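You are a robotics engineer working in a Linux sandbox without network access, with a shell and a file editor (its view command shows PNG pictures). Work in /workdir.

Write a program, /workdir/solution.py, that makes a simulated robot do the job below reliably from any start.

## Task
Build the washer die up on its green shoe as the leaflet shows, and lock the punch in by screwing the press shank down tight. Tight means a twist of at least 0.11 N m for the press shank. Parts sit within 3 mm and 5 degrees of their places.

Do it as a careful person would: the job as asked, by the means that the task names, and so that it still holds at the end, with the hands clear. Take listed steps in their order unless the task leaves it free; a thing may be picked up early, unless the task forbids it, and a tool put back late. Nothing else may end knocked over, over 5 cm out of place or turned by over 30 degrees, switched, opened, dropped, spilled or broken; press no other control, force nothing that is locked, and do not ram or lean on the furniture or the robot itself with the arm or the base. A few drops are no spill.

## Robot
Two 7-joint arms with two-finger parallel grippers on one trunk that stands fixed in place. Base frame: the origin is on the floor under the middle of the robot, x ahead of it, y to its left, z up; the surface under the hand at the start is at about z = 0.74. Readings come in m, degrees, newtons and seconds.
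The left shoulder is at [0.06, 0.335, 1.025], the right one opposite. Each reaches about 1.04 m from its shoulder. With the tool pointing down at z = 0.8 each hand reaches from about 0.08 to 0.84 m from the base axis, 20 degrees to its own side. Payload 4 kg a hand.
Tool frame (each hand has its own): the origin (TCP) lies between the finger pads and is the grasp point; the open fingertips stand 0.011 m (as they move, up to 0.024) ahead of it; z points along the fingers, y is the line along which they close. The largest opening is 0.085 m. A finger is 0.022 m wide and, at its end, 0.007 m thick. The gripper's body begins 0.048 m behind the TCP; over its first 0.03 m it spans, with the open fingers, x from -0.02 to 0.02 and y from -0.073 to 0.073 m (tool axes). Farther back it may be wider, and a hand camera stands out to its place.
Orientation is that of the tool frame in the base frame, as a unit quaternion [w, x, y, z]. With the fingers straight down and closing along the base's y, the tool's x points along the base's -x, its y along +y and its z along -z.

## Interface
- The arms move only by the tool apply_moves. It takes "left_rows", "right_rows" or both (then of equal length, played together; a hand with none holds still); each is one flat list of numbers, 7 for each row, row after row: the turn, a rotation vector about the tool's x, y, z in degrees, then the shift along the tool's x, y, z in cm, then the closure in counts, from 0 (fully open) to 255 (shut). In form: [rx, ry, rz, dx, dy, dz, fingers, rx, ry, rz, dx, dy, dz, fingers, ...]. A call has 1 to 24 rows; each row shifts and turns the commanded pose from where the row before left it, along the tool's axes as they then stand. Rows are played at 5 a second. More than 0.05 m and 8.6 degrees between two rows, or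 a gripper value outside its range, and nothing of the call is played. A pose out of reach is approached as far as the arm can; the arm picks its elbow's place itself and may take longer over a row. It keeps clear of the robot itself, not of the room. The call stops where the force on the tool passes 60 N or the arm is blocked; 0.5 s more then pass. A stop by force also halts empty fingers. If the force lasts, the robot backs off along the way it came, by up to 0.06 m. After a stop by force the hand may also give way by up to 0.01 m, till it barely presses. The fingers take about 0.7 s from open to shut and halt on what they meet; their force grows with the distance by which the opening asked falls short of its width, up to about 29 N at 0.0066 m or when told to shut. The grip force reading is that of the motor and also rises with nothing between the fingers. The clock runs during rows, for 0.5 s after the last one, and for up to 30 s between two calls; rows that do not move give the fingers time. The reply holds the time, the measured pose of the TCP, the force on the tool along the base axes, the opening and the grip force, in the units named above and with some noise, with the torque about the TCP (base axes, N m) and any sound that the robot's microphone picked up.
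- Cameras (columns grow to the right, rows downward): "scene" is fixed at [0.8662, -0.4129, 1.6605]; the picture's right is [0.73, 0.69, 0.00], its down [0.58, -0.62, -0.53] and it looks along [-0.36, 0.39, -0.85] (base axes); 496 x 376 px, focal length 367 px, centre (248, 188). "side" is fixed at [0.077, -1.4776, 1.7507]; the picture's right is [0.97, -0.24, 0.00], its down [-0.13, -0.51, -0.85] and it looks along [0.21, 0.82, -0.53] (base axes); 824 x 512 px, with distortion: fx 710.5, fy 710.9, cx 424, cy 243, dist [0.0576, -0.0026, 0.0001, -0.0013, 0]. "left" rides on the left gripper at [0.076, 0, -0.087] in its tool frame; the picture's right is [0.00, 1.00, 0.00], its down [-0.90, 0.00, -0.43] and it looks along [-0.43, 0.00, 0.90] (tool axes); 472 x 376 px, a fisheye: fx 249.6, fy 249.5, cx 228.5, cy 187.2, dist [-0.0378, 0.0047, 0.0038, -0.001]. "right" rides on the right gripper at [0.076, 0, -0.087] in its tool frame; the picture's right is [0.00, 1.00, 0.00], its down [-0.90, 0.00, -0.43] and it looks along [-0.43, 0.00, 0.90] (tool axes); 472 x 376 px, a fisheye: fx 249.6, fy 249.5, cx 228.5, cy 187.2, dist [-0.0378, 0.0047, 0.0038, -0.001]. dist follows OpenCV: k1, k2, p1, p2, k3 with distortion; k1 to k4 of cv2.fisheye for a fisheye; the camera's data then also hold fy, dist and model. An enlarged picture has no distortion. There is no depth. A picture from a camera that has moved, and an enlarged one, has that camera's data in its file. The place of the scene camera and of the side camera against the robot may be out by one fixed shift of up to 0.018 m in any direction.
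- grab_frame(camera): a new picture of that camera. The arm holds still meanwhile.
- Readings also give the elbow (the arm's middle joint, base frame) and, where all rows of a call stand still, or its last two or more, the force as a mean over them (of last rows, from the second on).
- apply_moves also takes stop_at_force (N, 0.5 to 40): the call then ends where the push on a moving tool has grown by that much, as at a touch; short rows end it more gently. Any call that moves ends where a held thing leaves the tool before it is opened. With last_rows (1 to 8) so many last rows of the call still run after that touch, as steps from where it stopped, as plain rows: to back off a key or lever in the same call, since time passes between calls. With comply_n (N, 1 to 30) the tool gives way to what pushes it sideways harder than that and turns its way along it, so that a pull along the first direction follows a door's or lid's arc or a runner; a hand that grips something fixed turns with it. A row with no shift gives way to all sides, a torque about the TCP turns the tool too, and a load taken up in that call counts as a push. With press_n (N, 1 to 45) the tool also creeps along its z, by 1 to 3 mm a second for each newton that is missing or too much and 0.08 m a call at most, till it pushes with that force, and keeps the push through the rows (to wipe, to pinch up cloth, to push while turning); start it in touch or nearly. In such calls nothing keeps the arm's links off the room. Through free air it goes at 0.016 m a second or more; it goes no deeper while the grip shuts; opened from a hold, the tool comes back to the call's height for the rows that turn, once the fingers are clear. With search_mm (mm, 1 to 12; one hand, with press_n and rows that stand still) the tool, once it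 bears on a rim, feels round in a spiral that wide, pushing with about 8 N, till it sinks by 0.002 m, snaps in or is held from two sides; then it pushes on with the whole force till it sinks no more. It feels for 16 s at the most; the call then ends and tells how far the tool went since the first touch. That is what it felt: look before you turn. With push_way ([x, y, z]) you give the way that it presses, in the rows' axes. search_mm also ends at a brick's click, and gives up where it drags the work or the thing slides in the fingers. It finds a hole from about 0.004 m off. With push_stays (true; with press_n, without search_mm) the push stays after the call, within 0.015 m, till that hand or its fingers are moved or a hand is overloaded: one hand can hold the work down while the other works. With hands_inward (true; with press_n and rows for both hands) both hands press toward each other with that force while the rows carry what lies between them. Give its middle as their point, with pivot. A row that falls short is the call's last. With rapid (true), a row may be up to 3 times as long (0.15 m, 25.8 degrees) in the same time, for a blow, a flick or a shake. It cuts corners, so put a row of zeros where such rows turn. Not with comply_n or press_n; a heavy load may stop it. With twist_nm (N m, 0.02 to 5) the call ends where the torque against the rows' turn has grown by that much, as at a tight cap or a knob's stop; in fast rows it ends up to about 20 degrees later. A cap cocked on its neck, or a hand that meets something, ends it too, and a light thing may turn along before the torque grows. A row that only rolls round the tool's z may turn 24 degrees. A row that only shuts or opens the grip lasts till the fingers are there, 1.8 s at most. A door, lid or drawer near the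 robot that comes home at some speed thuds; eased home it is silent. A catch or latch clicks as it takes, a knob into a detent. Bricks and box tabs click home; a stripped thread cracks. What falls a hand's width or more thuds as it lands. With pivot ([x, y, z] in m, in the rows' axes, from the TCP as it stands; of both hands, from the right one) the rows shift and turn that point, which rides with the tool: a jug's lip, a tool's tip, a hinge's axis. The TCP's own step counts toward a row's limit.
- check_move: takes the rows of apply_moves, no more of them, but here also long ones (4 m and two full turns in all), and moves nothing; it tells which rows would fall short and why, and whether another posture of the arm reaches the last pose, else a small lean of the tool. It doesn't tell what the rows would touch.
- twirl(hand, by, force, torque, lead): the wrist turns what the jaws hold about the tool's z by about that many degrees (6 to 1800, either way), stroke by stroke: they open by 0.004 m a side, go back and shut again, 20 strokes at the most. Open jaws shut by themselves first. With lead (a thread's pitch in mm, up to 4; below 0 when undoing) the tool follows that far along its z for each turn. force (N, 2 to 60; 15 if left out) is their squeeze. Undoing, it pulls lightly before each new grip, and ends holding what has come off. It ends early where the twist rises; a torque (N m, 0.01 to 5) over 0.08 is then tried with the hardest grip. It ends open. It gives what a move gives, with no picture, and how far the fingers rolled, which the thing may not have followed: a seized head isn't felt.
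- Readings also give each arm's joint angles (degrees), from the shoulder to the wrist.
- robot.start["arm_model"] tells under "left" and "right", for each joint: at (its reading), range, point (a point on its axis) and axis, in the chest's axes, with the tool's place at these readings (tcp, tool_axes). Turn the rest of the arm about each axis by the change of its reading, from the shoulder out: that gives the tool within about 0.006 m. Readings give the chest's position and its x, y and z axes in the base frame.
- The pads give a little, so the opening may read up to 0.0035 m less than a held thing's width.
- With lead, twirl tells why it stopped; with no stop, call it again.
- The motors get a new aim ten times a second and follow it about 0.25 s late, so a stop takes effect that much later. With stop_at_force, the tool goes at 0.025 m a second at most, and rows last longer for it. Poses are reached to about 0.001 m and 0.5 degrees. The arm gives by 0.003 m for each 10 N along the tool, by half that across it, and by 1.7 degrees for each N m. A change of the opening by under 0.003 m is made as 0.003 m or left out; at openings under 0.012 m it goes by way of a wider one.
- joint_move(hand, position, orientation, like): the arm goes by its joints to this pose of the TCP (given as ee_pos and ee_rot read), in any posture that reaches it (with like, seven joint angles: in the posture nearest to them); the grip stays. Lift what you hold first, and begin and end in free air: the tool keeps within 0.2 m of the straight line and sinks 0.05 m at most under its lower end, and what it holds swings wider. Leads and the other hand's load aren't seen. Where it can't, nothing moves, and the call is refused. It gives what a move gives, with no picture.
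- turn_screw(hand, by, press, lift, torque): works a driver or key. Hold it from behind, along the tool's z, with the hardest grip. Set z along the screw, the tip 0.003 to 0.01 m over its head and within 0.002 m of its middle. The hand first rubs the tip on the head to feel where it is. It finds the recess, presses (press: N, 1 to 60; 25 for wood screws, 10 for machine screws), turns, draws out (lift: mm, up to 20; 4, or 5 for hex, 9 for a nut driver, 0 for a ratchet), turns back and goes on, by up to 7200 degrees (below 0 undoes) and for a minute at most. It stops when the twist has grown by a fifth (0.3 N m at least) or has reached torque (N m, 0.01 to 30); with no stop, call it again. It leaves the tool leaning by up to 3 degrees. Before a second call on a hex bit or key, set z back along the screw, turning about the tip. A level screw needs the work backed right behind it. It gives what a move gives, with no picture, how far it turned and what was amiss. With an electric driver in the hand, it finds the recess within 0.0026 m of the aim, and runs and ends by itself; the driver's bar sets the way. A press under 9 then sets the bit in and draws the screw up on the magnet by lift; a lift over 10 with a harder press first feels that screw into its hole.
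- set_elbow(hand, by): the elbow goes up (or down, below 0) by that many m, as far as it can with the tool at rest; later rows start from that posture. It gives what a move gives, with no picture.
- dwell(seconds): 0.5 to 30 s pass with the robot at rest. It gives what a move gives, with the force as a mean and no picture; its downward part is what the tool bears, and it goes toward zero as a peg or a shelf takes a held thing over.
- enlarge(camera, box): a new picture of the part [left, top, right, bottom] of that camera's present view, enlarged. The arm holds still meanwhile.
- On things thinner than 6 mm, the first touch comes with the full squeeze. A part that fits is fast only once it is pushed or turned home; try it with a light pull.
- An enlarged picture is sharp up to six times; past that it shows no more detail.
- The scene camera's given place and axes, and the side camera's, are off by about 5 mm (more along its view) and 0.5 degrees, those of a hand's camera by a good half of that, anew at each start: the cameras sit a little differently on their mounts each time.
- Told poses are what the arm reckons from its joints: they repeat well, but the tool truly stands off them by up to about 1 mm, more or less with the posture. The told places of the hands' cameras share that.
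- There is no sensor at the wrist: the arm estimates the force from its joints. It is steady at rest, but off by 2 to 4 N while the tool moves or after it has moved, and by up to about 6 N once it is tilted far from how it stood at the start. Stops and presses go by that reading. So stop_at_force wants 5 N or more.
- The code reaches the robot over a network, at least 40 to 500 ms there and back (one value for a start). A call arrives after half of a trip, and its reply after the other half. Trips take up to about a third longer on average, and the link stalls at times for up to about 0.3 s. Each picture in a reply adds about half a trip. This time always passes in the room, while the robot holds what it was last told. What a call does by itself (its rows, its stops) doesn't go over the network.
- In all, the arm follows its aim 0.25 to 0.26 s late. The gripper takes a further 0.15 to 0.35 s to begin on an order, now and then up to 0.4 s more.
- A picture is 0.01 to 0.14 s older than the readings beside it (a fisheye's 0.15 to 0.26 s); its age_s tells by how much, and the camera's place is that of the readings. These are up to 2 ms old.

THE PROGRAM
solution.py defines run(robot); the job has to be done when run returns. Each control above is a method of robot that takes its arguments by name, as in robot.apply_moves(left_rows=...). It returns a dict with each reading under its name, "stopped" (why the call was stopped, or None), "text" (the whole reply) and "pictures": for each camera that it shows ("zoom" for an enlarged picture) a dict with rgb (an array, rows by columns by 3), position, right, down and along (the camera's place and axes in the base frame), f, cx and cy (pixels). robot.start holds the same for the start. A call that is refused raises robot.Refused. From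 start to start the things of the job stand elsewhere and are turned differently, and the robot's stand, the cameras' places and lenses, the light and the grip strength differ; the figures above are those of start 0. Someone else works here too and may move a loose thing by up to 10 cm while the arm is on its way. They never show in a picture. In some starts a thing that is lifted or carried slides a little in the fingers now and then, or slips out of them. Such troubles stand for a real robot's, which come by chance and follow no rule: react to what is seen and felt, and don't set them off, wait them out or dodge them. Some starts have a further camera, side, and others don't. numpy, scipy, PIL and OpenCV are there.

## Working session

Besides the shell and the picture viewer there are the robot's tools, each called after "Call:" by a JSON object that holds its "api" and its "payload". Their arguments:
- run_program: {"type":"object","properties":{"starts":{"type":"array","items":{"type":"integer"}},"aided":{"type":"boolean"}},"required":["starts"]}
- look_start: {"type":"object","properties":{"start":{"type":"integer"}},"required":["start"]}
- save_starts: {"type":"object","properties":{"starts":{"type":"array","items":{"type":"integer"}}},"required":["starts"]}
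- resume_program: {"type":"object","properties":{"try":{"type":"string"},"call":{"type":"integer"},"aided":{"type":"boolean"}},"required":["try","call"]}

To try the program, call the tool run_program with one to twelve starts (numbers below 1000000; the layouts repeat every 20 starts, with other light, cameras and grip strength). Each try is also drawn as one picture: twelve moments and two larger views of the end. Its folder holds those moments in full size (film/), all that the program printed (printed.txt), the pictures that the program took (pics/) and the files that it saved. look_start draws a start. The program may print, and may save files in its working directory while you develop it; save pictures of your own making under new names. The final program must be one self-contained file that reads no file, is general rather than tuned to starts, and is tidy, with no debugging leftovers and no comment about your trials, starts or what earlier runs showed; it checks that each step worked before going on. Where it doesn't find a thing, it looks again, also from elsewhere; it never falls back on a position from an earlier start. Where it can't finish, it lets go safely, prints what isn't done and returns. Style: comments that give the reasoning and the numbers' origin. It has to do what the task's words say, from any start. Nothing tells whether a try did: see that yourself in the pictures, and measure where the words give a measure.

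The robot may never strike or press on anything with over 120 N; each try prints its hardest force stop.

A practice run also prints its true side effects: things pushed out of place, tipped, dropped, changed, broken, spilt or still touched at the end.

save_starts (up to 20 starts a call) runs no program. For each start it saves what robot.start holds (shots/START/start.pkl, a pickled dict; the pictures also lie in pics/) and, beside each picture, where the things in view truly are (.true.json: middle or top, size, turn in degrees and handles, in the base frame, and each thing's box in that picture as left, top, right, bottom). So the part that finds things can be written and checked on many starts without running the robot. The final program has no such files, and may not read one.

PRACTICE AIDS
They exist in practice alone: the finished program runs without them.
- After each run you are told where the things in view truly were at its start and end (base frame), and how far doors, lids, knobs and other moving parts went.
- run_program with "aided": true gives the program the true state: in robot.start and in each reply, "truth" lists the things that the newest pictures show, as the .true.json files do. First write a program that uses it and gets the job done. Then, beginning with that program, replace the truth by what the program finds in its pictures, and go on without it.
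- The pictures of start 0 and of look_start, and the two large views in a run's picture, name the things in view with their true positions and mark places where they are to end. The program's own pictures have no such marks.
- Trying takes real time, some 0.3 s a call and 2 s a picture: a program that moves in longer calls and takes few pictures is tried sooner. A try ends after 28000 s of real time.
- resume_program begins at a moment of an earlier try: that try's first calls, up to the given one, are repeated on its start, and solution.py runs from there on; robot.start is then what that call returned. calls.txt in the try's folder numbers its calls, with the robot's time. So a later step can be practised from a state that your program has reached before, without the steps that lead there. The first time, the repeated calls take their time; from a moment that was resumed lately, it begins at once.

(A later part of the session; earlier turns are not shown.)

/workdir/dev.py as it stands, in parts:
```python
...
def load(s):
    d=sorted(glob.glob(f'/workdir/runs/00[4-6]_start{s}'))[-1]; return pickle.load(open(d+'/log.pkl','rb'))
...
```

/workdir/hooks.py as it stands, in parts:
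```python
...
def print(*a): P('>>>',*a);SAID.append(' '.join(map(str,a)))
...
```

```bash
cd /workdir && cat src/d_search.py; cat hooks.py; cat build.py
```

```text
# ---------------------------------------------------------------- finding things

REACHABLE = (150, 900, -650, 650)       # x0, x1, y0, y1 of what the two hands can reach
FLAT = [5, 5, 1, 0.01, 0.01, 4]         # how far a first match of something lying flat may be out

# The share of an outline that close pictures bear out: some 0.6 for a part, 0.4 for bright steel lying down.
# False matches get up to 0.4 from two pictures and 0.25 from four.
SURE, LIKELY, DOUBTFUL = 0.45, 0.32, 0.18


def colour_mask(rgb, colour):
    """Where a picture may show that colour. The limits are wide, as the cameras' casts differ."""
    r, g, b = np.moveaxis(rgb + 4, -1, 0)
    if colour == "red":
        return (r > 1.55 * g) & (r > 1.3 * b) & (b > 0.72 * g)
    if colour == "green":
        return (g > 1.04 * r) & (g > 0.92 * b)
    if colour == "blue":
        return (b > 1.3 * r) & (b > 1.12 * g)
    if colour == "wood":
        return (r > 1.04 * g) & (g > 1.07 * b) & (r < 1.55 * g)
    if colour == "black":
        return ((g < 125) & (b > 0.92 * r) & (g < 1.2 * r)) | (g < 40)
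    return ~(colour_mask(rgb, "red") | colour_mask(rgb, "blue") & (r < 0.6 * b))


class EdgeMap:
    """A picture's sharp edges, blurred to about grain mm, less those that known things account for."""

    def __init__(self, view, grain, colour, known, table):
        self.view, self.T = view, view.T
        self.scale = min(1.0, 1.5 * (self.T[2, 3] - TABLE_Z) / view.f / grain)
        small = cv2.resize(view.rgb, None, fx=self.scale, fy=self.scale, interpolation=cv2.INTER_AREA)
        small = small.astype(np.float32)
        slopes = []
        for blur in (0.7, 2.2):
            soft = cv2.GaussianBlur(small, (0, 0), blur)
            slopes.append((cv2.Sobel(soft, -1, 1, 0) + 1j * cv2.Sobel(soft, -1, 0, 1)) / 8)
        fine, coarse = ((np.abs(s) ** 2).mean(2) for s in slopes)
        # Shadows and glare are as steep at the coarse scale as at the fine one; things' edges are not.
        strength = np.maximum(fine - 1.3 * coarse, 0) / (fine + 3.5 ** 2)
        # Squaring doubles the angle, so that an edge counts the same whichever side is the brighter.
        way = (slopes[0] ** 2).mean(2) / (fine + 1e-6) * strength
        rows, columns = (np.indices(fine.shape) + 0.5) / self.scale - 0.5
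        spots = view.on_table(np.dstack([columns, rows]))
        free = ((spots > table[::2]) & (spots < table[1::2])).all(-1).astype(np.uint8)
        for thing in known + view.screens:
            self.blank(free, thing, known)
        field = cv2.GaussianBlur(np.dstack([way.real, way.imag]).astype(np.float32) * free[..., None], (0, 0), 0.9)
        self.field = np.dstack([1.8 * field, free.astype(np.float32)])
        gate = colour_mask(cv2.GaussianBlur(small, (0, 0), 0.7), colour)
        if colour in ("steel", "black"):
            # These have no colour of their own to go by, so an edge has to be within 8 mm as well.
            near = 2 * int(12 / grain) + 1
            gate &= cv2.dilate((np.linalg.norm(field, axis=2) > 0.2).astype(np.uint8), np.ones((near, near))) > 0
        self.gate = np.dstack([gate & (free > 0), np.ones_like(free)]).astype(np.float32)

    def blank(self, free, thing, known):
        shape = thing.shape
        solids = [lattice(*box) for box in shape.boxes[:1 if shape is LEAFLET else None]] or [shape.points]
        if shape in FLAT_TOPPED:        # something may lie on these, so only their own edges go
            points, _ = self.view.outline(shape, thing.T, [k for k in known if k is not thing])
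            for pixel in self.pixels(points, np.zeros((1, 3)))[0] if len(points) else ():
                cv2.circle(free, np.round(pixel).astype(int), 2, 0, -1)
            solids = solids[2:] if shape is SHOE else []
        for corners in solids:
            pixels = self.pixels(apply(thing.T, corners), np.zeros((1, 3)))[0]
            hull = cv2.convexHull(np.clip(pixels, -9999, 9999).round().astype(np.int32))
            cv2.fillConvexPoly(free, hull, 0)
            cv2.polylines(free, [hull], True, 0, 3)

    def pixels(self, points, shifts):
        """Where the points fall in this map, for each of the shifts."""
        v = (shifts @ self.T[:3, :3]).astype(np.float32).T[:, :, None] \
            + apply(inverse(self.T), points).astype(np.float32).T[:, None]
        zoom = np.float32(self.view.f * self.scale) / np.maximum(v[2], 1)
        c = ((self.view.c + 0.5) * self.scale - 0.5).astype(np.float32)
        return np.dstack([v[0] * zoom + c[0], v[1] * zoom + c[1]])

    def colour_votes(self, points, shifts):
        return cv2.remap(self.gate, self.pixels(points, shifts), None, cv2.INTER_NEAREST).sum(1)

    def edge_votes(self, shape, T, shifts):
        """For each shift of the pose T: how much of the outline has an edge, and how much is in view."""
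        points, tangents = shape.outline(apply(inverse(T), self.T[:3, 3]))
        pick = np.linspace(0, len(points) - 1, 80).astype(int)
        points, tangents = apply(T, points[pick]), tangents[pick] @ T[:3, :3].T
        along = unit(self.view.project(points + 0.1 * tangents)[0] - self.view.project(points)[0])
        wanted = -(along @ [1, 1j]) ** 2
        found = cv2.remap(self.field, self.pixels(points, shifts), None, cv2.INTER_LINEAR)
        return np.c_[found[..., 0] @ wanted.real + found[..., 1] @ wanted.imag, found[..., 2].sum(1)] / 80


def resting(shape, tilts, spacing, floors=(0,), rolls=(0,)):
    """Poses at x = y = 0 with the lowest point on each floor, some spacing mm apart at the shape's ends."""
    rests = []
    for tilt, roll in itertools.product(tilts, rolls):
        lever = shape.radius * (abs(np.sin(np.radians(tilt))) if shape in LYING else 1)
        span = 180 if shape in (SHOE, STRIPPER, PLATE) or (shape in REVERSIBLE and tilt == 90) else 360
        for yaw in np.linspace(0, span, max(1, int(np.radians(span) * lever / spacing)), endpoint=False):
            R = turn(EZ, yaw) @ turn(EY, tilt) @ turn(EX, roll)
            middle = R @ shape.middle
            rests += [pose(R, [-middle[0], -middle[1], TABLE_Z + floor - (shape.points @ R[2]).min()])
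                      for floor in floors]
    return rests


def ground(things, places):
    """How far over the table the flat tops of things stand at these places."""
    heights = np.zeros(len(places))
    for thing in things:
        if thing.axis[2] > 0.99:
            at = apply(inverse(thing.T), places)[:, :2]
            for box in thing.shape.boxes:
                over = ((at > box[:2, 0]) & (at < box[:2, 1])).all(1)
                heights = np.maximum(heights, over * (thing.T[2, 3] + box[2, 1] - TABLE_Z))
    return heights


def search(shape, rests, area, views, grain, known=(), supports=(), table=REACHABLE, keep=5, apart=15):
    """The best matches of a shape, in any of the poses rests, within area (x0, x1, y0, y1).

    Over supports the poses are raised to their tops. The matches' outlines lie apart mm apart at least.
    """
    maps = [EdgeMap(view, grain, shape.colour, list(known), table) for view in views]
    height = np.mean([apply(T, shape.swatch)[:, 2].mean() for T in rests])
    # The outline is worked out once a tile, as it changes little within one.
    xs, ys = (np.arange(lo, hi + 1e-6, grain) for lo, hi in (area[:2], area[2:]))
    hits = []
    for tile_x, tile_y in itertools.product(*(np.array_split(v, -(-len(v) // 32)) for v in (xs, ys))):
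        centre = np.array([tile_x.mean(), tile_y.mean(), 0])
        places = lattice(tile_x, tile_y, [0])
        shifts = places - centre + np.outer(ground(supports, places + TABLE_Z * EZ), EZ)
        glance = lattice(*[np.linspace(-1, 1, 3) * 0.6 * shape.radius] * 2, [height]) + centre
        votes = np.array([m.colour_votes(glance, shifts[::3]).sum(0) for m in maps])
        near = [maps[k] for k in np.argsort(-votes[:, 1])[:3] if votes[k, 1] > 0]
        if votes[:, 0].sum() < 3:
            continue
        for rest in rests:
            T = shifted(rest, centre)
            right, seen = sum(m.colour_votes(apply(T, shape.swatch), shifts) for m in near).T
            likely = shifts[(right >= 0.55 * seen) & (seen >= 0.5 * len(shape.swatch))]
            if len(likely):
                edges, in_view = sum(m.edge_votes(shape, T, likely) for m in near).T
                marks = edges / (in_view + 0.4)         # a glimpse counts for less than a full view
                for _ in range(3):
                    k = marks.argmax()
                    hits.append(Thing(shape, shifted(T, likely[k]), marks[k]))
                    marks[np.linalg.norm(likely - likely[k], axis=1) < apart] = -1
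    best = []
    for hit in sorted(hits, key=lambda h: -h.score)[:100 * keep]:
        if len(best) < keep and hit.score > 0 and all(hit.differs(other) > apart for other in best):
            best += [hit] * bool(shape not in LYING or hit.overlap(known) < 7)
    return best


def table_area(shoe, views, known):
    """The table as x0, x1, y0, y1: in front and at the sides it ends at the first long straight edge."""
    maps = [EdgeMap(view, 3, "steel", known, np.add(REACHABLE, (-20, 20, -20, 20))) for view in views]
    area, distances = list(REACHABLE), np.arange(160, 700, 2)
    for k, way in ((0, -EX), (2, -EY), (3, EY)):
        line = Shape("edge", lines=[(-200 * np.cross(way, EZ), 200 * np.cross(way, EZ))])
        edges, in_view = sum(m.edge_votes(line, pose(p=shoe.T[:3, 3]), np.outer(distances, way)) for m in maps).T
        share = edges / (in_view + 0.4)
        for distance in distances[share > max(0.18, 0.6 * share.max())][:1]:
            area[k] = (shoe.T[:3, 3] + (distance - 4) * way)[k // 2]
    return tuple(area)


def around(point, reach):
    return point[0] - reach, point[0] + reach, point[1] - reach, point[1] + reach


def overview_matches(shape, views, known, table):
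    """Where on the table a thing may be, best first, going by pictures from high up."""
    supports = [thing for thing in known if thing.shape in FLAT_TOPPED]
    if shape in LYING:
        rests = resting(shape, [0, LYING[shape]] + [180] * (shape not in REVERSIBLE) + [40] * (shape is RING), 5)
        hits = search(shape, rests, table, views, 3, known, supports, table, keep=12, apart=10)
        # Pillars and the punch come in a holder's sockets, 30 mm deep; these rank with a good hit (0.6).
        sockets = [Thing(shape, holder.T @ pose(p=(x, y, holder.shape.height - 30)), 0.6)
                   for holder in known if holder.shape is HOLDER_OF.get(shape) for x, y, _ in holder.shape.bores]
        hits += [hit for hit in sockets if hit.overlap(known) < 7]
        fits = [fit(shape, hit.T, views, [4, 4, 3, 8, 8, 8], known, (2.5, 2, 1.5)) for hit in hits]
        # The search passes over the edges of known things and the fit is the finer, so both have a say.
        for hit, thing in zip(hits, fits):
            thing.score = np.sqrt(thing.score * hit.score)
    else:
        grain = np.clip(shape.radius / 21, 3, 6)
        rests = resting(shape, [0], 1.6 * grain, (0, 23) if shape in (PLATE, STRIPPER) else (0,))
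        if shape is LEAFLET:
            rests = [pose(turn(EZ, yaw) @ turn(EX, -LEAFLET_LEAN), TABLE_Z * EZ) for yaw in range(-136, -43, 2)]
        hits = search(shape, rests, table, views, grain, known, keep=6, apart=8)
        fits = [fit(shape, hit.T, views, FLAT, known, (6, 4, 3, 4, 3, 2)) for hit in hits]
    matches = []
    for thing in sorted(fits, key=lambda t: -t.score):
        if all(np.linalg.norm((thing.centre - other.centre)[:2]) > 20 for other in matches):
            matches.append(thing)
    return matches


def coloured(thing, points, views, others):
    """The share of some points of a thing that show in its colour; None if they are all out of sight."""
    points = apply(thing.T, points)
    colours = np.vstack([view.sample(view.project(points)[0])[view.shows(points, others)] for view in views])
    return colour_mask(colours, thing.shape.colour).mean() if len(colours) else None


def credit(thing, views, known):
    """How well close pictures bear a match out, from 0 to 1.

    A false match often suits one picture, so two at least have to agree. It may also have
    the wrong colour, or stick in something else whose edges it has borrowed.
    """
    shape = thing.shape
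    marks = [agreement(shape, thing.T, [view], known) for view in views if view.shows(thing.points(), known).sum() > 60]
    marks += [0.2] * (2 - len(marks))
    shares = [coloured(thing, shape.swatch, views, known)]
    if shape is PLATE:
        # Its outline is much alike either way up, but round the hole it is bare steel above and blue below.
        above, below = (coloured(thing, circle(9.5, z), views, known + [thing]) for z in (shape.height, 0))
        shares += [None if above is None else (1 - above) ** 2, None if below is None else below ** 2]
    colour = min([1] + [share / 0.4 for share in shares if share is not None])
    return np.prod(marks) ** (1 / len(marks)) * colour * np.clip((7 - thing.overlap(known)) / 4, 0, 1)


def neighbours(thing):
    """Poses a few mm from a thing's: shifted across, shifted along, and swung about either end."""
    shape, across = thing.shape, [EX, EY, unit(EX + EY), unit(EX - EY)]
    moves = [pose(p=by * way) for way in across for by in (-5, -2.5, 2.5, 5)]
    moves += [pose(p=by * EZ) for by in (-15, -9, -4, 4, 9, 15)]
    moves += [pose(turn(way, by * 140 / shape.radius), end * EZ) @ pose(p=-end * EZ)
              for way in across for by in (-1, 1) for end in (0, shape.height)]
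    return [thing.T @ move for move in moves]


def close_match(guesses, views, known):
    """The pose that close pictures bear out best: a guess, or any tilt on any top round about the first."""
    guess, shape = guesses[0], guesses[0].shape

    def settle(T, sigma, reaches):
        thing = fit(shape, T, views, sigma, known, reaches)
        return Thing(shape, thing.T, credit(thing, views, known))

    def best_of(starts, grain):
        # Most parts rest just as a start has it, and holding them to that keeps the fit off false edges.
        reaches = [reach for reach in (6, 4, 3, 2, 1.4, 1, 0.7, 0.5) if reach <= 1.2 * grain]
        fits = [settle(start.T, sigma, reaches)
                for start in starts for sigma in ([4, 4, 0.7, 0.3, 0.3, 8], [4, 4, 4, 8, 8, 8])]
        return max(fits, key=lambda thing: thing.score)

    reach, supports = max(25, 0.6 * shape.radius), [thing for thing in known if thing.shape in FLAT_TOPPED]
    tops = ground(supports, guess.centre + lattice(*[np.linspace(-1, 1, 5) * (reach + 15)] * 2, [0]))
    # First the level poses, then those aslant: tilts, rolls, and the search's grain in mm.
    if shape in LYING:
        step = np.degrees(4 / shape.radius)
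        rounds = [([0, LYING[shape], 180], [0], 2.5),
                  (np.arange(step, 90 if shape in REVERSIBLE else 180, 1.5 * step), [0], 2.5)]
    else:
        rounds = [([0] + [174, 180, 186] * (shape is PLATE), [0], 2.5),      # upside down it rocks on its boss
                  (range(-80, 91, 10), np.arange(0, 180 if shape in REVERSIBLE else 360, 22.5), 5)]
    if shape is PLATE:
        guesses = guesses + [Thing(shape, thing.T @ pose(turn(EY, 180), shape.boxes[0, 2, 1] * EZ)) for thing in guesses]
    best = best_of(guesses, 2.5)
    for tilts, rolls, grain in rounds:
        rests = resting(shape, tilts, 1.6 * grain, {0, *tops.round()}, rolls)
        hits = search(shape, rests, around(guess.centre, reach), views, grain, known, keep=10, apart=1.6 * grain)
        best = max(best, best_of(hits or guesses, grain), key=lambda thing: thing.score)
        # Glints on steel make edges, too; fresh starts round about get the fit off them.
        for _ in range(4):
            fresh = max([settle(T, [2, 2, 2, 3, 3, 3], (1.4, 1, 0.6)) for T in neighbours(best)], key=lambda t: t.score)
            if fresh.score < best.score + 0.02:
                break
            best = fresh
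        if best.score > SURE + 0.05:
            break
    return best


def calibrate(shoe, views):
    """Works out a hand camera's mount error from its pictures of the shoe; gives the shoe as it sees it."""
    mount = views[0].mount
    mount[:] = 0
    # Each picture alone puts the shoe somewhere; a shift of the camera has to account for the differences.
    rests = [pose(turn(EZ, by) @ shoe.T[:3, :3], TABLE_Z * EZ) for by in (-2, -1, 0, 1, 2)]
    rows, seen = [], []
    for view in views:
        for hit in search(SHOE, rests, around(shoe.centre, 20), [view], 2, keep=1):
            ray = hit.centre - view.T[:3, 3]
            rows.append(np.c_[np.eye(2), -(np.eye(3) - np.outer(ray, EZ) / ray[2])[:2] @ view.T[:3, :3]])
            seen.append(hit.T[:2, 3] - shoe.T[:2, 3])
    # One of the pictures may have misled, so each is left out in turn.
    firsts = [np.zeros(5)]
    for k in range(len(rows)):
        A = np.vstack(rows[:k] + rows[k + 1:] + [np.c_[np.zeros((3, 2)), 0.2 * np.eye(3)]])
        firsts.append(np.linalg.lstsq(A, np.concatenate(seen[:k] + seen[k + 1:] + [np.zeros(3)]), rcond=None)[0])
    results = []
    for first in firsts:
        mount[:] = *first[2:], 0, 0, 0
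        start = pose(shoe.T[:3, :3], [*(shoe.T[:2, 3] + first[:2]), TABLE_Z])
        # The told mount is good to about 3 mm and 0.3 degrees, the told height of the hand to under 1 mm.
        found = fit(SHOE, start, views, [10, 10, 0.7, 0.01, 0.01, 5], reaches=(4, 3, 2, 1.4, 1, 0.7, 0.5),
                    mount_sigma=[2, 2, 3.5, 0.3, 0.3, 0.3])
        results.append((found, mount.copy()))
    found, mount[:] = max(results, key=lambda result: result[0].score)
    return found


def match_in_hand(held, tool, view, known):
    """Where a part sits in the fingers now. It may slide and turn between the pads; a round one may also tip."""
    pinch, sigma = pose(p=15 * EZ), [1, 0.7, 2, 2 if held.shape in LYING else 0.3, 3, 0.3]

    def settle(T, R, shift=(0, 0, 0)):
        start = tool @ pinch @ pose(R, shift) @ inverse(pinch) @ T
        found = fit(held.shape, start, [view], sigma, known, (2, 1.4, 1, 0.7), tool[:3, :3])
        return Thing(held.shape, inverse(tool) @ found.T, found.score)

    def mark(found):
        return found.score - 0.006 * np.linalg.norm(found.points() - held.points(), axis=1).max()

    slides = itertools.product((0, -4, 4), [0], (0, -4, 4, 8, 12))
    fits = [settle(held.T, turn(EY, by), slide) for slide in slides for by in (0, -10, 10)]
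    best = sorted(fits, key=mark)[-4:]
    return max(best + [settle(found.T, turn(EX, by)) for found in best for by in (-2.5, 2.5)], key=mark)


def found_again(thing, views, known):
    """The thing as a new survey shows it, or None if it has gone. The parts are better known from close up."""
    small = thing.shape in GRIPS
    sigma, reaches = ([1.5, 1.5, 0.5, 1, 1, 1], (2, 1.5)) if small else (FLAT, (6, 4, 3, 2))
    found = fit(thing.shape, thing.T, views, sigma, known, reaches)
    if found.score > 0.25 and not (small and found.differs(thing) > 6):
        return thing if small else found
# dev only: logging wrappers
import pickle,time,traceback
np.set_printoptions(precision=1,suppress=True,linewidth=190)
LOG=[];TR={};CTX={}
LF=open('log.txt','w');_print=print;SAID=[]
def P(*a): _print(f'[{CTX.get("t",0):6.1f}]',*a,flush=True,file=LF)
def print(*a): P('>>>',*a);SAID.append(' '.join(map(str,a)))
def vdict(v): return dict(rgb=v.rgb,told=shifted(v.told,v.offset),f=v.f,c=v.c,mount=v.mount.copy(),screens=[(round(2*t.shape.boxes[0,1,0]),t.T) for t in v.screens])
def tl(ts): return [(t.shape.name,t.T,t.score) for t in ts]
def terr(th):
    c=[t for t in CTX.get('truth') or [] if t['name']==th.shape.name]
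    if not c: return 'no truth'
    t=min(c,key=lambda t:np.linalg.norm(np.array(t['centre'])*1000-th.centre))
    return f"err {th.centre-np.array(t['centre'])*1000} true tilt {t['tilt']}"
def desc(th): return f"{th.shape.name} at {th.centre} tilt {angle(th.axis,EZ):.1f} score {th.score:.2f} {terr(th)}" if th else 'None'
class Spy:
    def __init__(s,r): s.r=r;s.start=r.start;s.Refused=r.Refused
    def __getattr__(s,n):
        def f(**k):
            r=getattr(s.r,n)(**k)
            if 'time_s' in r: CTX['t']=r['time_s']
            if n in('apply_moves','dwell'):
                for h in('left','right'): TR.setdefault(h,[]).append((r['time_s'],r[h+'_ee_pos'],r[h+'_ee_rot'],r[h+'_joint angles'],r[h+'_elbow']))
                CTX['last']=r
            if n=='enlarge': CTX['truth']=r.get('truth')
            if n=='check_move':
                if 'every row is in reach' not in r['text']: P('   check:',r['text'][:200].replace('\n',' '),CTX['last'][list(k)[0][:-5]+'_joint angles'],np.array(list(k.values())[0]).reshape(-1,7)[:,:6].round().tolist()[:4])
            elif r.get('stopped') or n in('twirl','joint_move') or 'search_mm' in k:
                h=k.get('hand') or ('left' if 'left_rows' in k else 'right')
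                extra=[l for l in r['text'].split('\n') if not l.startswith(('left_','right_','chest','time_s'))]
                P('   ',n,h,np.array(r[h+'_ee_pos'])*1000,'F',np.array(r[h+'_contact_force']),np.array(r[h+'_joint angles']).round(),' '.join(l for l in extra if 'allow a turn' not in l)[:200])
            elif 'sound' in r.get('text','') : P('    sound',[l for l in r['text'].split('\n') if 'sound' in l])
            return r
        return f
def wrap(name):
    def deco(g):
        old=globals()[name]; globals()[name]=lambda *a,**k:g(old,*a,**k)
    return deco
def wrapm(name):
    def deco(g):
        old=getattr(Job,name); setattr(Job,name,lambda *a,**k:g(old,*a,**k))
    return deco
@wrap('close_match')
def _(old,guesses,views,known):
    t=time.process_time();r=old(guesses,views,known);P(f'  close({len(views)}) {desc(r)} from {guesses[0].centre} {time.process_time()-t:.0f}s')
    LOG.append(dict(tag='close',t=CTX['t'],guesses=tl(guesses),views=[vdict(v) for v in views],known=tl(known),r=tl([r]),truth=CTX.get('truth')));return r
@wrap('match_in_hand')
def _(old,held,tool,view,known):
    r=old(held,tool,view,known);d=r.centre-held.centre
    P(f'  inhand d {d} ang {np.degrees(Rotation.from_matrix(r.T[:3,:3]@held.T[:3,:3].T).as_rotvec())} {desc(Thing(r.shape,tool@r.T,r.score))}')
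    LOG.append(dict(tag='hand',t=CTX['t'],held=tl([held]),tool=tool,views=[vdict(view)],known=tl(known),r=tl([r]),truth=CTX.get('truth')));return r
@wrap('fit')
def _(old,shape,T,views,sigma,*a,**k):
    r=old(shape,T,views,sigma,*a,**k)
    if CTX.get('pick'):
        P(f'  hover d {r.T[:3,3]-T[:3,3]} {desc(r)}');LOG.append(dict(tag='hover',t=CTX['t'],guesses=[(shape.name,T,1)],views=[vdict(v) for v in views],known=tl(a[0]),r=tl([r]),truth=CTX.get('truth')))
    return r
@wrap('calibrate')
def _(old,shoe,views):
    r=old(shoe,views);P(f'calib({len(views)}) {r.T[:3,3]} yaw {yaw_of(r.T):.2f} score {r.score:.2f} mount {views[0].mount[:3]} {np.degrees(views[0].mount[3:])}')
    LOG.append(dict(tag='calib',t=CTX['t'],guesses=tl([shoe]),views=[vdict(v) for v in views],known=[],r=tl([r])));return r
@wrap('overview_matches')
def _(old,shape,views,known,table):
    t=time.process_time();r=old(shape,views,known,table);P(f' overview {shape.name}:',*[f'{x.centre.round()} {x.score:.2f}' for x in r[:3]],f'{time.process_time()-t:.0f}s');return r
@wrap('found_again')
def _(old,th,views,known):
    r=old(th,views,known)
    if not r: P(' gone:',th.shape.name,th.centre)
    elif r.differs(th)>3+th.shape.step*2: P(' moved:',th.shape.name,th.centre,r.centre)
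    return r
@wrapm('survey')
def _(old,s):
    P('SURVEY');r=old(s);LOG.append(dict(tag='survey',t=CTX['t'],views=[vdict(v) for v in r],known=tl(s.things),r=[]));return r
@wrapm('plan')
def _(old,s,part):
    t=time.process_time();r=old(s,part)
    if not r: P('PLAN none',desc(part));return r
    g=r.grasp;a=r.arm
    P(f"PLAN {part.shape.name} {a.side} final={r.final} pitch {g.pitch} w {g.width} cost {g.cost:.1f} pick {r.pick[:3,3]} lean {angle(r.pick[:3,2],-EZ):.0f} {np.array(a.posture(r.pick)).round()} place {r.place[:3,3]} lean {angle(r.place[:3,2],-EZ):.0f} {np.array(a.posture(r.place)).round()} {time.process_time()-t:.0f}s");return r
@wrap('best_drag')
def _(old,arms,part,things):
    t=time.process_time();r=old(arms,part,things);P('DRAG',r and (r[0].side,r[1][:3,3],r[2]),f'{time.process_time()-t:.0f}s');SAID.append('drag '+part.shape.name);return r
@wrapm('pick')
def _(old,s,plan,part):
    CTX['pick']=True
    try: return old(s,plan,part)
    finally: CTX['pick']=False;P(f'  picked gap {plan.arm.gap:.1f} joints {plan.arm.joints.round()}')
@wrapm('let_go')
def _(old,s,arm):
    P(f'  let go: foot {(arm.T@arm.held.T)[:3,3] if arm.held else None} F {np.array(arm.readings[arm.side+"_contact_force"])} joints {arm.joints.round()}');return old(s,arm)
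_play=Arm.play
def play(s,poses,**k):
    r=_play(s,poses,**k)
    if r=='the arm fell short': P('   SHORT',s.side,'goal',poses[-1][:3,3],'at',s.T[:3,3],'tw %.1f'%twist_between(poses[-1],s.T),len(poses),s.joints.round(),k)
    return r
Arm.play=play
_run=run
def run(robot):
    t=time.process_time()
    try: _run(Spy(robot))
    except Exception: print(traceback.format_exc())
    print(f'END t={CTX["t"]:.0f} cpu={time.process_time()-t:.0f}');_print(' | '.join(s.replace('Trying again: ','').replace('the part slipped out of the fingers','slip').replace('The washer die is built up and its press shank is tight','DONE')[-300:] for s in SAID))
    for l in LOG:
        for v in l['views']: v['rgb']=cv2.imencode('.png',v['rgb'])[1]
    pickle.dump(LOG,open('log.pkl','wb'));pickle.dump(TR,open('trace.pkl','wb'))
import sys,glob
parts=[open(f).read().rstrip('\n') for f in sorted(glob.glob('/workdir/src/[a-y]_*.py'))]
for extra in sys.argv[1:]: parts.append(open(extra).read().rstrip('\n'))
open('/workdir/solution.py','w').write('\n\n\n'.join(parts)+'\n')
```

```bash
cd /workdir && grep -n -i "joint_move\|refus" runs/026_start46/log.txt | head -20; cat runs/026_start46/calls.txt | grep -n -i joint_move | head; ls runs/026_start46; cat stress.py
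```

```text
2:[   3.1]     joint_move left [ 450.   470.1 1060.7] F [ 2.  -1.7  0. ] [109. -43.  84.  88.  43.  96. 112.] 
3:[  24.1]     joint_move left [ 450.1  469.7 1059.7] F [ 2.  -2.6 -1.1] [109. -43.  84.  88.  43.  95. 112.] 
6:[  44.0]     joint_move left [ 450.   469.9 1059.5] F [ 3.8 -2.5 -2.2] [109. -43.  84.  88.  43.  95. 112.] 
7:[  50.0]     joint_move left [ 450.   469.9 1060.5] F [ 2.5 -1.9 -1.8] [109. -43.  84.  88.  43.  96. 112.] 
8:[  55.6]     joint_move left [ 450.   469.9 1060.5] F [ 2.4 -1.9 -1.9] [109. -43.  84.  88.  43.  96. 112.] 
9:[  62.6]     joint_move left [ 450.   470.  1060.5] F [ 2.7 -1.7 -1.6] [109. -43.  84.  88.  43.  96. 112.] 
10:[  74.4]     joint_move left [ 450.   470.  1060.4] F [ 2.6 -1.6 -2.7] [109. -43.  84.  88.  43.  96. 112.] 
11:[  88.3]     joint_move left [ 450.   470.  1060.4] F [ 1.2 -1.9 -2.9] [109. -43.  84.  88.  43.  96. 112.] 
13:[  90.0]     joint_move left [ 450.   469.9 1060.4] F [ 1.2 -1.9 -2.9] [109. -43.  84.  88.  43.  96. 112.] 
14:[ 107.5]     joint_move left [ 450.4  470.  1060.6] F [-0.3  0.1 -0.9] [110. -43.  84.  88.  43.  96. 112.] 
16:[ 108.3]     joint_move left [ 450.5  469.9 1060.6] F [-0.3  0.1 -0.9] [110. -43.  84.  88.  43.  96. 112.] 
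18:[ 109.2]     joint_move left [ 450.5  469.9 1060.5] F [-0.3  0.1 -0.8] [110. -43.  84.  88.  43.  96. 112.] 
20:[ 110.0]     joint_move left [ 450.5  469.9 1060.5] F [-0.3  0.  -0.9] [110. -43.  84.  88.  43.  96. 112.] 
22:[ 110.8]     joint_move left [ 450.5  469.9 1060.5] F [-0.3  0.1 -0.8] [110. -43.  84.  88.  43.  96. 112.] 
24:[ 111.6]     joint_move left [ 450.5  469.9 1060.5] F [-0.3  0.1 -0.9] [110. -43.  84.  88.  43.  96. 112.] 
25:[ 120.2]     joint_move left [ 449.8  470.  1059.9] F [ 0.6 -1.7 -2. ] [109. -43.  84.  88.  43.  95. 113.] 
27:[ 121.0]     joint_move left [ 449.8  469.6 1060.1] F [ 1.  -1.5 -1.9] [109. -43.  84.  88.  43.  95. 113.] 
35:[ 169.1]     joint_move left [ 449.7  470.1 1060.2] F [ 1.  -0.8 -2.1] [109. -43.  84.  89.  43.  95. 112.] 
36:[ 173.8]     joint_move left [ 449.8  470.  1060.2] F [ 2.3 -1.7 -2.4] [109. -43.  84.  89.  43.  95. 112.] 
37:[ 178.5]     joint_move left [ 449.8  470.3 1060.2] F [ 2.5 -1.2 -1.8] [109. -43.  84.  89.  43.  95. 112.] 
2:2 3.1 s joint_move
18:18 24.1 s joint_move
32:32 44.0 s joint_move
38:38 50.0 s joint_move
43:43 55.6 s joint_move
48:48 62.6 s joint_move
54:54 74.4 s joint_move
61:61 88.3 s joint_move
62:62 90.0 s joint_move
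70:70 107.5 s joint_move
calls.txt
film
film.png
log.pkl
log.txt
pics
printed.txt
solution.py
trace.pkl
# dev only: drops the held part at a random point of a carry
DROPS=collections.Counter()
_play2=Arm.play
def play2(s,poses,**k):
    if 'rng' not in CTX: CTX['rng']=np.random.default_rng(int(s.lens['rgb'].sum()))
    rng=CTX['rng']
    if s.held and not k and len(poses)>12 and CTX.get('flying') and DROPS[s.held.shape.name]<1+(s.held.shape in(PILLAR,SPRING)) and rng.random()<(.9 if s.held.shape in(STRIPPER,PLATE) else .5):
        DROPS[s.held.shape.name]+=1
        n=int(rng.integers(2,len(poses)-3));m=max(0,n-15)
        if m: _play2(s,poses[:m+1])
        leg=poses[m:n+4];rows=np.array(s.rows(leg)).reshape(-1,7);rows[n-m:,6]=max(0,round((OPEN-s.gap-5)/.334))
        s.call('apply_moves',**{s.side+'_rows':rows.ravel().tolist()})
        P('FORCED DROP',s.held.shape.name,(s.T@s.held.T)[:3,3]);SAID.append('DROP '+s.held.shape.name[-6:]);s.call('dwell',seconds=.5);s.set_gap(0)
        if s.gap>s.grasp.width-6: return _play2(s,s.route(poses[n+4:],25))
        return 'dropped'
    return _play2(s,poses,**k)
Arm.play=play2
@wrapm('fly')
def _(old,s,*a):
    CTX['flying']=True
    try: return old(s,*a)
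    finally: CTX['flying']=False
```

```bash
cd /workdir && head -5 runs/026_start46/log.txt; python3 - <<'E'
import pickle,glob,numpy as np
np.set_printoptions(precision=0,suppress=True,linewidth=190)
for f in sorted(glob.glob('shots/*/start.pkl'),key=lambda s:int(s.split('/')[1])):
    d=pickle.load(open(f,'rb'))
    print(f.split('/')[1],np.array(d['left_joint angles']),np.array(d['right_joint angles']),np.array(d['left_ee_pos'])*1000,np.array(d['right_ee_pos'])*1000)
print(d['arm_model'])
t=pickle.load(open('runs/026_start46/trace.pkl','rb'))
for r in t['left'][:3]: print(r)
E
```

```text
[   0.0] SURVEY
[   3.1]     joint_move left [ 450.   470.1 1060.7] F [ 2.  -1.7  0. ] [109. -43.  84.  88.  43.  96. 112.] 
[  24.1]     joint_move left [ 450.1  469.7 1059.7] F [ 2.  -2.6 -1.1] [109. -43.  84.  88.  43.  95. 112.] 
[  38.9]  overview shoe: [576.  49. 751.] 0.63 [837. 179. 753.] 0.24 2s
[  38.9]  overview leaflet: [862. 284. 872.] 0.60 2s
0 [ -2.  19. -38.  86.  12.  79. 143.] [-17.  32. -54.  83.  26.  79. 142.] [ 434.  149. 1053.] [ 504. -203. 1017.]
1 [-37.  26. -66.  87.  24.  83. 150.] [ 10.  23. -31.  80.  12.  80. 139.] [ 464.  283. 1061.] [ 449.  -97. 1049.]
2 [-11.  30. -47.  78.  22.  81. 144.] [-33.  40. -63.  82.  35.  80. 149.] [ 510.  188. 1033.] [ 541. -316.  992.]
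3 [ -6.  27. -38.  76.  17.  82. 148.] [-11.  18. -47.  86.  13.  82. 144.] [ 511.  187. 1051.] [ 427. -169. 1075.]
4 [-13.  31. -48.  82.  23.  77. 143.] [-14.  31. -52.  81.  25.  79. 142.] [ 507.  196. 1011.] [ 507. -196. 1021.]
5 [ -5.  12. -32.  87.   6.  83. 152.] [-25.  33. -64.  85.  30.  80. 140.] [ 417.  192. 1090.] [ 494. -229. 1023.]
6 [  34.   24.   57.   80.  -20.   86. -158.] [ 16.  23. -23.  80.   9.  79. 141.] [ 504.  349. 1074.] [ 451.  -88. 1045.]
7 [-16.  18. -54.  85.  15.  84. 142.] [-34.  30. -72.  80.  28.  90. 144.] [ 424.  177. 1085.] [ 475. -264. 1089.]
8 [  31.   30.   48.   84.  -23.   76. -160.] [  2.  33. -36.  75.  19.  78. 142.] [536. 324. 998.] [ 526. -135. 1008.]
9 [-18.  22. -39.  90.  14.  74. 156.] [ 14.  21. -25.  74.   9.  86. 142.] [ 479.  256. 1019.] [ 448. -102. 1091.]
10 [-21.  22. -42.  92.  16.  72. 156.] [ -1.  20. -40.  81.  13.  84. 141.] [ 475.  264. 1010.] [ 438. -138. 1081.]
11 [-46.  41. -74.  87.  39.  82. 150.] [  9.  23. -32.  81.  12.  80. 139.] [508. 367. 996.] [ 448. -101. 1048.]
12 [-28.  45. -72.  81.  42.  84. 136.] [ -5.  31. -42.  77.  21.  79. 143.] [537. 255. 991.] [ 518. -165. 1020.]
13 [-11.  23. -33.  87.  13.  74. 156.] [-23.  32. -63.  82.  29.  83. 140.] [ 489.  238. 1020.] [ 497. -220. 1039.]
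14 [ 17.  23. -22.  78.   8.  81. 141.] [  21.   40.   65.   77.  -36.   85. -138.] [ 451.   88. 1056.] [ 559. -443.  999.]
15 [ 12.  18. -22.  78.   7.  85. 146.] [-41.  39. -84.  92.  39.  85. 134.] [ 442.  127. 1091.] [ 464. -282. 1020.]
16 [ -0.  32. -37.  75.  19.  80. 144.] [-10.  18. -46.  86.  12.  82. 144.] [ 523.  149. 1021.] [ 427. -171. 1073.]
17 [  28.   24.   52.   89.  -19.   77. -154.] [ 39.  17.  -5.  81.   2.  82. 136.] [ 495.  385. 1023.] [ 374.  -35. 1074.]
18 [-32.  18. -69.  90.  17.  83. 143.] [-14.  30. -50.  79.  23.  81. 144.] [ 407.  212. 1082.] [ 505. -200. 1038.]
19 [  8.  22. -32.  82.  11.  79. 140.] [-38.  35. -80.  87.  35.  87. 138.] [ 446.  112. 1050.] [ 470. -273. 1051.]
{'left': {'at': [7.89, 21.88, -31.68, 82.07, 11.42, 79.31, 140.09], 'range': [[-175.0, 175.0], [-126.0, 126.0], [-175.0, 175.0], [2.0, 145.0], [-175.0, 175.0], [-117.0, 117.0], [-175.0, 175.0]], 'point': [[0.06, 0.33, -0.1284], [0.0607, 0.3353, 0.0], [0.1393, 0.3309, 0.1952], [0.2131, 0.3152, 0.3917], [0.3665, 0.179, 0.3542], [0.4463, 0.1122, 0.3345], [0.446, 0.112, 0.167]], 'axis': [[0.0, 0.0, -1.0], [0.1372, 0.9905, 0.0], [0.3691, -0.0511, 0.928], [0.5995, 0.7761, -0.1957], [0.7544, -0.6296, -0.186], [0.6406, 0.7679, -0.0011], [-0.001, -0.0005, -1.0]], 'slides': [False, False, False, False, False, False, False], 'tcp': [0.4459, 0.1119, 0.025], 'tool_axes': [[-1.0, -0.0012, 0.001], [-0.0012, 1.0, -0.0005], [-0.001, -0.0005, -1.0]]}, 'right': {'at': [-38.55, 35.13, -80.38, 86.79, 34.69, 87.07, 138.33], 'range': [[-175.0, 175.0], [-126.0, 126.0], [-175.0, 175.0], [2.0, 145.0], [-175.0, 175.0], [-117.0, 117.0], [-175.0, 175.0]], 'point': [[0.06, -0.33, -0.1284], [0.0567, -0.3342, 0.0], [0.1474, -0.4146, 0.172], [0.2387, -0.4861, 0.3477], [0.3907, -0.3434, 0.3409], [0.4695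, -0.2729, 0.3355], [0.4696, -0.2728, 0.1681]], 'axis': [[0.0, 0.0, 1.0], [0.6232, 0.7821, 0.0], [-0.4501, 0.3586, -0.8178], [-0.5265, 0.6331, 0.5674], [-0.7453, -0.6648, 0.0503], [-0.6657, 0.7462, -0.0012], [-0.0014, 0.0003, 1.0]], 'slides': [False, False, False, False, False, False, False], 'tcp': [0.4698, -0.2729, 0.026], 'tool_axes': [[-1.0, -0.0012, -0.0014], [-0.0012, 1.0, -0.0003], [0.0014, -0.0003, -1.0]]}}
(2.4, [0.4499, 0.4702, 1.0605], [0.0, -0.384, 0.924, -0.001], [109.2, -44.0, 82.9, 88.4, 43.7, 96.0, 111.7], [0.1649, 0.598, 1.3318])
(6.1, [0.4502, 0.4701, 1.0601], [0.0, -0.383, 0.924, -0.001], [109.1, -43.4, 83.7, 88.4, 43.2, 95.5, 112.4], [0.1629, 0.595, 1.3351])
(6.8, [0.4502, 0.4699, 1.0602], [0.0, -0.383, 0.924, -0.001], [109.1, -43.4, 83.7, 88.4, 43.2, 95.5, 112.4], [0.164, 0.595, 1.335])
```

Call:
{"api": "save_starts", "payload": {"starts": [46]}}

```text
shots/46: start.pkl, pics/000_scene.true.json, pics/000_right.true.json, pics/000_left.true.json, pics/000_side.true.json
```

```bash
cd /workdir && python3 - <<'E'
import pickle,glob,numpy as np
np.set_printoptions(precision=0,suppress=True,linewidth=190)
d=pickle.load(open('shots/46/start.pkl','rb'));print(d['left_joint angles'],d['right_joint angles'])
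for f in sorted(glob.glob('runs/02[1346]*/trace.pkl')):
    t=pickle.load(open(f,'rb'))
    out=[f.split('/')[1]]
    for h,s in(('left',1),('right',-1)):
        J=np.array([r[3] for r in t[h] if np.linalg.norm(np.array(r[1])*1000-[450,470*s,1060])<8])
        A=np.array([r[3] for r in t[h]])
        out+= [J[0] if len(J) else None,J[-1] if len(J) else None,'sw',A[:,2].min().round(),A[:,2].max().round()]
    print(*out)
E
```

```text
[137.5, -45.2, 81.2, 88.1, 45.0, 97.6, 127.7] [6.9, 35.0, -34.0, 70.8, 19.1, 79.6, 140.5]
021_start12 [-64.  30. -72.  86.  28.  85. 128.] [-59.  24. -58.  86.  21.  82. 134.] sw -91.0 -16.0 [-42.  17. -30.  86.   8.  79. 147.] [-60.  26. -62.  85.  23.  83. 133.] sw -64.0 52.0
021_start13 [-53.  21. -48.  85.  15.  81. 140.] [-41.  17. -28.  87.   8.  78. 147.] sw -104.0 11.0 [-57.  23. -54.  85.  19.  82. 137.] [-67.  39. -87.  85.  39.  92. 117.] sw -103.0 7.0
021_start14 [-53.  21. -47.  86.  15.  80. 140.] [-32.  15. -17.  86.   5.  79. 150.] sw -80.0 5.0 [-18.  14.   2.  87.  -1.  78. 156.] [-63.  28. -69.  85.  26.  85. 129.] sw -82.0 22.0
021_start15 [-53.  21. -47.  85.  16.  81. 139.] [-66.  33. -78.  86.  32.  87. 124.] sw -104.0 14.0 [-66.  34. -79.  85.  32.  88. 123.] [-56.  22. -51.  85.  17.  81. 139.] sw -103.0 69.0
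021_start16 [-53.  21. -48.  85.  16.  81. 140.] [-64.  30. -71.  85.  28.  85. 128.] sw -103.0 8.0 [-40.  17. -27.  86.   7.  79. 148.] [-28.  15. -11.  86.   3.  79. 152.] sw -92.0 46.0
021_start17 [-24.  15.  -6.  87.   2.  78. 154.] [-66.  32. -76.  86.  31.  86. 124.] sw -107.0 14.0 [ -3.  15.  22.  88.  -6.  79. 160.] [-66.  36. -82.  85.  35.  89. 120.] sw -104.0 30.0
021_start18 [-61.  26. -63.  85.  22.  83. 133.] [-52.  20. -45.  86.  14.  80. 141.] sw -82.0 36.0 [-48.  19. -39.  86.  12.  80. 143.] [-14.  14.   7.  87.  -2.  79. 157.] sw -74.0 62.0
021_start19 [-54.  21. -48.  86.  15.  80. 140.] [-20.  14.  -0.  87.   0.  78. 154.] sw -74.0 26.0 [-65.  30. -73.  85.  29.  86. 127.] [-54.  21. -50.  86.  16.  81. 139.] sw -90.0 54.0
023_start40 [-53.  21. -47.  85.  15.  80. 140.] [-67.  39. -88.  86.  40.  92. 116.] sw -92.0 1.0 [-62.  27. -66.  85.  24.  83. 131.] [-62.  27. -65.  85.  24.  84. 132.] sw -92.0 9.0
023_start41 [-60.  26. -62.  85.  23.  84. 132.] [-64.  31. -74.  85.  30.  86. 126.] sw -104.0 14.0 [-49.  19. -41.  86.  13.  80. 142.] [-65.  31. -73.  85.  29.  86. 126.] sw -104.0 9.0
023_start42 [-53.  21. -48.  85.  15.  81. 140.] [-66.  32. -76.  86.  32.  87. 124.] sw -104.0 17.0 [-51.  20. -44.  86.  14.  80. 142.] [-65.  33. -76.  85.  32.  88. 124.] sw -104.0 15.0
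023_start43 [-60.  25. -60.  85.  22.  83. 134.] [-64.  28. -70.  86.  27.  84. 128.] sw -109.0 34.0 [-55.  21. -50.  86.  16.  81. 139.] [-66.  43. -92.  85.  43.  95. 112.] sw -104.0 -6.0
023_start44 [-62.  27. -66.  85.  25.  84. 131.] [-40.  17. -27.  87.   8.  79. 147.] sw -104.0 9.0 [-55.  21. -50.  86.  16.  81. 139.] [-66.  36. -83.  85.  36.  90. 120.] sw -104.0 51.0
023_start45 [-54.  21. -48.  85.  15.  81. 140.] [-58.  23. -55.  86.  19.  81. 137.] sw -92.0 14.0 [-58.  23. -56.  85.  19.  82. 136.] [-14.  14.   7.  87.  -2.  78. 156.] sw -102.0 52.0
024_start0 [-53.  20. -48.  86.  16.  80. 140.] [-54.  20. -48.  86.  16.  80. 140.] sw -92.0 26.0 [-52.  20. -45.  86.  14.  80. 142.] [-32.  16. -16.  87.   4.  78. 151.] sw -104.0 40.0
024_start17 [-24.  15.  -6.  87.   1.  78. 154.] [-41.  17. -28.  86.   8.  79. 147.] sw -74.0 23.0 [ -3.  15.  22.  88.  -6.  79. 161.] [  2.  16.  30.  88.  -8.  79. 163.] sw -96.0 42.0
026_start46 [109. -44.  83.  88.  44.  96. 112.] [111. -49.  77.  89.  48. 100. 107.] sw 65.0 150.0 [-36.  16. -21.  86.   6.  79. 149.] [-65.  32. -77.  85.  32.  87. 124.] sw -104.0 -4.0
026_start47 [-56.  22. -53.  86.  18.  81. 138.] [-65.  31. -73.  85.  29.  86. 127.] sw -104.0 29.0 [-52.  20. -44.  86.  13.  80. 142.] [-65.  31. -74.  86.  29.  85. 126.] sw -104.0 33.0
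026_start48 [109. -32.  99.  89.  31.  86. 125.] [109. -34.  97.  88.  34.  88. 123.] sw 44.0 147.0 [-22.  15.  -3.  87.   1.  79. 154.] [-34.  16. -19.  86.   5.  79. 150.] sw -104.0 37.0
026_start49 [-59.  25. -60.  85.  21.  83. 134.] [-36.  16. -22.  86.   6.  79. 149.] sw -104.0 7.0 [-38.  16. -23.  86.   6.  79. 148.] [-52.  21. -46.  86.  15.  80. 140.] sw -104.0 11.0
026_start50 [-61.  26. -63.  86.  23.  83. 132.] [-64.  29. -70.  86.  27.  84. 128.] sw -108.0 33.0 [-52.  20. -46.  86.  15.  80. 140.] [-52.  20. -46.  86.  15.  80. 140.] sw -104.0 9.0
026_start51 [-56.  22. -52.  85.  18.  81. 138.] [-56.  22. -53.  85.  18.  81. 138.] sw -104.0 26.0 [ -6.  15.  18.  87.  -5.  79. 160.] [-18.  14.   2.  87.  -1.  78. 155.] sw -103.0 56.0
```

```bash
cd /workdir && sed -n 6,75p runs/026_start46/log.txt | grep -v joint_move | cut -c1-330; cat runs/026_start48/printed.txt; grep -c check: runs/026_start48/log.txt
```

```text
[  88.3] calib(5) [575.2  49.8 740.1] yaw 90.06 score 0.72 mount [ 1.1 -0.7 -2.7] [-0. -0. -0.]
[ 107.5]    check: left hand would fall short: row 2 (row 2: joint 1 at its end (1 is at the shoulder); short by 0.011 m and 1.0 degrees; another posture of the arm reaches the last pose) [109.3, -43.3, 83.9, 88.1, 43.1, 95.7, 112.4] [[0.0, -0.0, -37.0, 10.0, -19.0, 8.0], [0.0, 0.0, -37.0, 20.0, -9.0, 8.0]]
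[ 108.3]    check: left hand would fall short: row 2 (row 2: joint 1 at its end (1 is at the shoulder); short by 0.101 m and 16.0 degrees; another posture of the arm reaches the last pose) [109.3, -43.3, 83.9, 88.1, 43.1, 95.7, 112.4] [[-8.0, -6.0, -37.0, 14.0, -17.0, 7.0], [-3.0, -10.0, -37.0, 22.0, -6.0, 3.0]]
[ 109.2]    check: left hand would fall short: row 2 (row 2: joint 1 at its end (1 is at the shoulder); short by 0.01 m and 1.0 degrees; another posture of the arm reaches the last pose) [109.3, -43.3, 83.9, 88.1, 43.1, 95.7, 112.4] [[0.0, -0.0, -27.0, 10.0, -19.0, 8.0], [0.0, 0.0, -27.0, 18.0, -12.0, 8.0]]
[ 110.0]    check: left hand would fall short: row 2 (row 2: joint 1 at its end (1 is at the shoulder); short by 0.011 m and 2.0 degrees; another posture of the arm reaches the last pose) [109.3, -43.3, 83.9, 88.1, 43.1, 95.7, 112.4] [[0.0, 0.0, -47.0, 11.0, -19.0, 8.0], [0.0, 0.0, -47.0, 21.0, -5.0, 8.0]]
[ 110.8]    check: left hand would fall short: row 2 (row 2: joint 1 at its end (1 is at the shoulder); short by 0.077 m and 10.0 degrees; another posture of the arm reaches the last pose) [109.3, -43.3, 83.9, 88.1, 43.1, 95.7, 112.4] [[-7.0, -8.0, -27.0, 13.0, -16.0, 7.0], [-2.0, -10.0, -27.0, 20.0, -9.0, 3.0]]
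[ 120.2]    check: left hand would fall short: row 2 (row 2: joint 1 at its end (1 is at the shoulder); short by 0.075 m and 7.0 degrees; another posture of the arm reaches the last pose) [109.3, -43.0, 84.4, 87.8, 42.8, 95.6, 113.2] [[6.0, -8.0, 23.0, 13.0, -23.0, 7.0], [2.0, -10.0, 23.0, 4.0, -25.0, 8.0]]
[ 130.9] calib(3) [573.9  49.7 739.1] yaw 89.87 score 0.66 mount [ 0.1  1.3 -0.4] [ 0.3  0.  -0.1]
[ 130.9]  overview leaflet: [861. 284. 873.] 0.63 [860. 307. 874.] 0.48 2s
[ 130.9]  overview punch plate: [ 555. -220.  775.] 0.73 3s
[ 130.9]  overview stripper plate: [ 483. -228.  769.] 0.66 8s
[ 130.9]  overview plate holder: [ 555. -220.  762.] 0.63 7s
[ 130.9]  overview pillar holder: [492. 309. 760.] 0.61 5s
[ 130.9]  overview punch plate: [ 555. -220.  775.] 0.73 [ 552. -194.  775.] 0.28 [ 557. -243.  775.] 0.28 2s
[ 178.5]   close(2) punch plate at [ 555.3 -220.9  774. ] tilt 0.4 score 0.62 err [-0.7 -0.9  0. ] true tilt 0 from [ 555.  -220.4  774.7] 4s
[ 178.5]  overview stripper plate: [ 483. -228.  769.] 0.66 5s
[ 196.2]   close(2) stripper plate at [ 483.5 -228.5  768.5] tilt 2.2 score 0.64 err [-0.5 -0.5  0.5] true tilt 0 from [ 483.  -228.1  769.1] 3s
[ 196.2]  overview die spring: [674.  75. 757.] 0.76 [629. -44. 757.] 0.70 1s
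[ 203.2]    check: left hand would fall short: row 2 (row 2: joint 1 at its end (1 is at the shoulder); short by 0.044 m and 4.0 degrees; another posture of the arm reaches the last pose) [109.0, -43.1, 83.9, 88.6, 43.2, 95.2, 112.4] [[1.0, -20.0, 3.0, 7.0, -19.0, 8.0], [1.0, -20.0, 3.0, 8.0, -19.0, 6.0]]
[ 204.0]    check: left hand would fall short: row 2 (row 2: joint 1, 6 at its end (1 is at the shoulder); short by 0.096 m and 9.0 degrees; another posture of the arm reaches the last pose) [109.0, -43.1, 83.9, 88.6, 43.2, 95.2, 112.4] [[-4.0, -20.0, -7.0, 8.0, -19.0, 8.0], [-1.0, -20.0, -7.0, 12.0, -18.0, 4.0]]
[ 233.7]   close(2) die spring at [674.4  74.5 756.2] tilt 179.9 score 0.65 err [-0.6 -0.5  0.2] true tilt 0 from [673.7  74.8 757.2] 2s
[ 254.5]   close(2) die spring at [629.7 -44.3 755.8] tilt 0.3 score 0.74 err [-0.3 -0.3 -0.2] true tilt 0 from [628.7 -44.  756.7] 2s
[ 254.5]  overview guide pillar: [562. 271. 801.] 0.59 [554. 359. 801.] 0.57 [684. -85. 790.] 0.31 4s
[ 284.6]   close(2) guide pillar at [562.3 272.  800.7] tilt 0.1 score 0.61 err [-0.7  0.  -0.3] true tilt 0 from [562.  271.5 800.6] 2s
[ 301.1]   close(2) guide pillar at [553.9 359.2 801.1] tilt 0.1 score 0.58 err [-0.1 -0.8  0.1] true tilt 0 from [553.6 359.  800.7] 3s
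[ 301.1]  overview piercing punch: [684. -86. 775.] 0.59 [ 630. -175.  789.] 0.32 [679. 412. 749.] 0.30 7s
[ 330.4]   close(2) piercing punch at [684.7 -86.5 774.7] tilt 0.1 score 0.68 err [-0.3 -0.5  0.7] true tilt 0 from [683.7 -85.9 775.3] 2s
[ 330.4]  overview press shank: [ 687. -356.  757.] 0.25 [662. 389. 756.] 0.23 [648. 422. 755.] 0.13 3s
[ 352.5]   close(2) press shank at [ 687.8 -356.4  757.9] tilt 104.4 score 0.55 err [-0.2 -0.4 -0.1] true tilt 103 from [ 687.2 -355.7  757.4] 4s
DROP  plate | slip. | DROP spring | slip. | DROP spring | slip. | DROP  shank | slip. | slip. | DONE. | END t=2214 cpu=319
83
```

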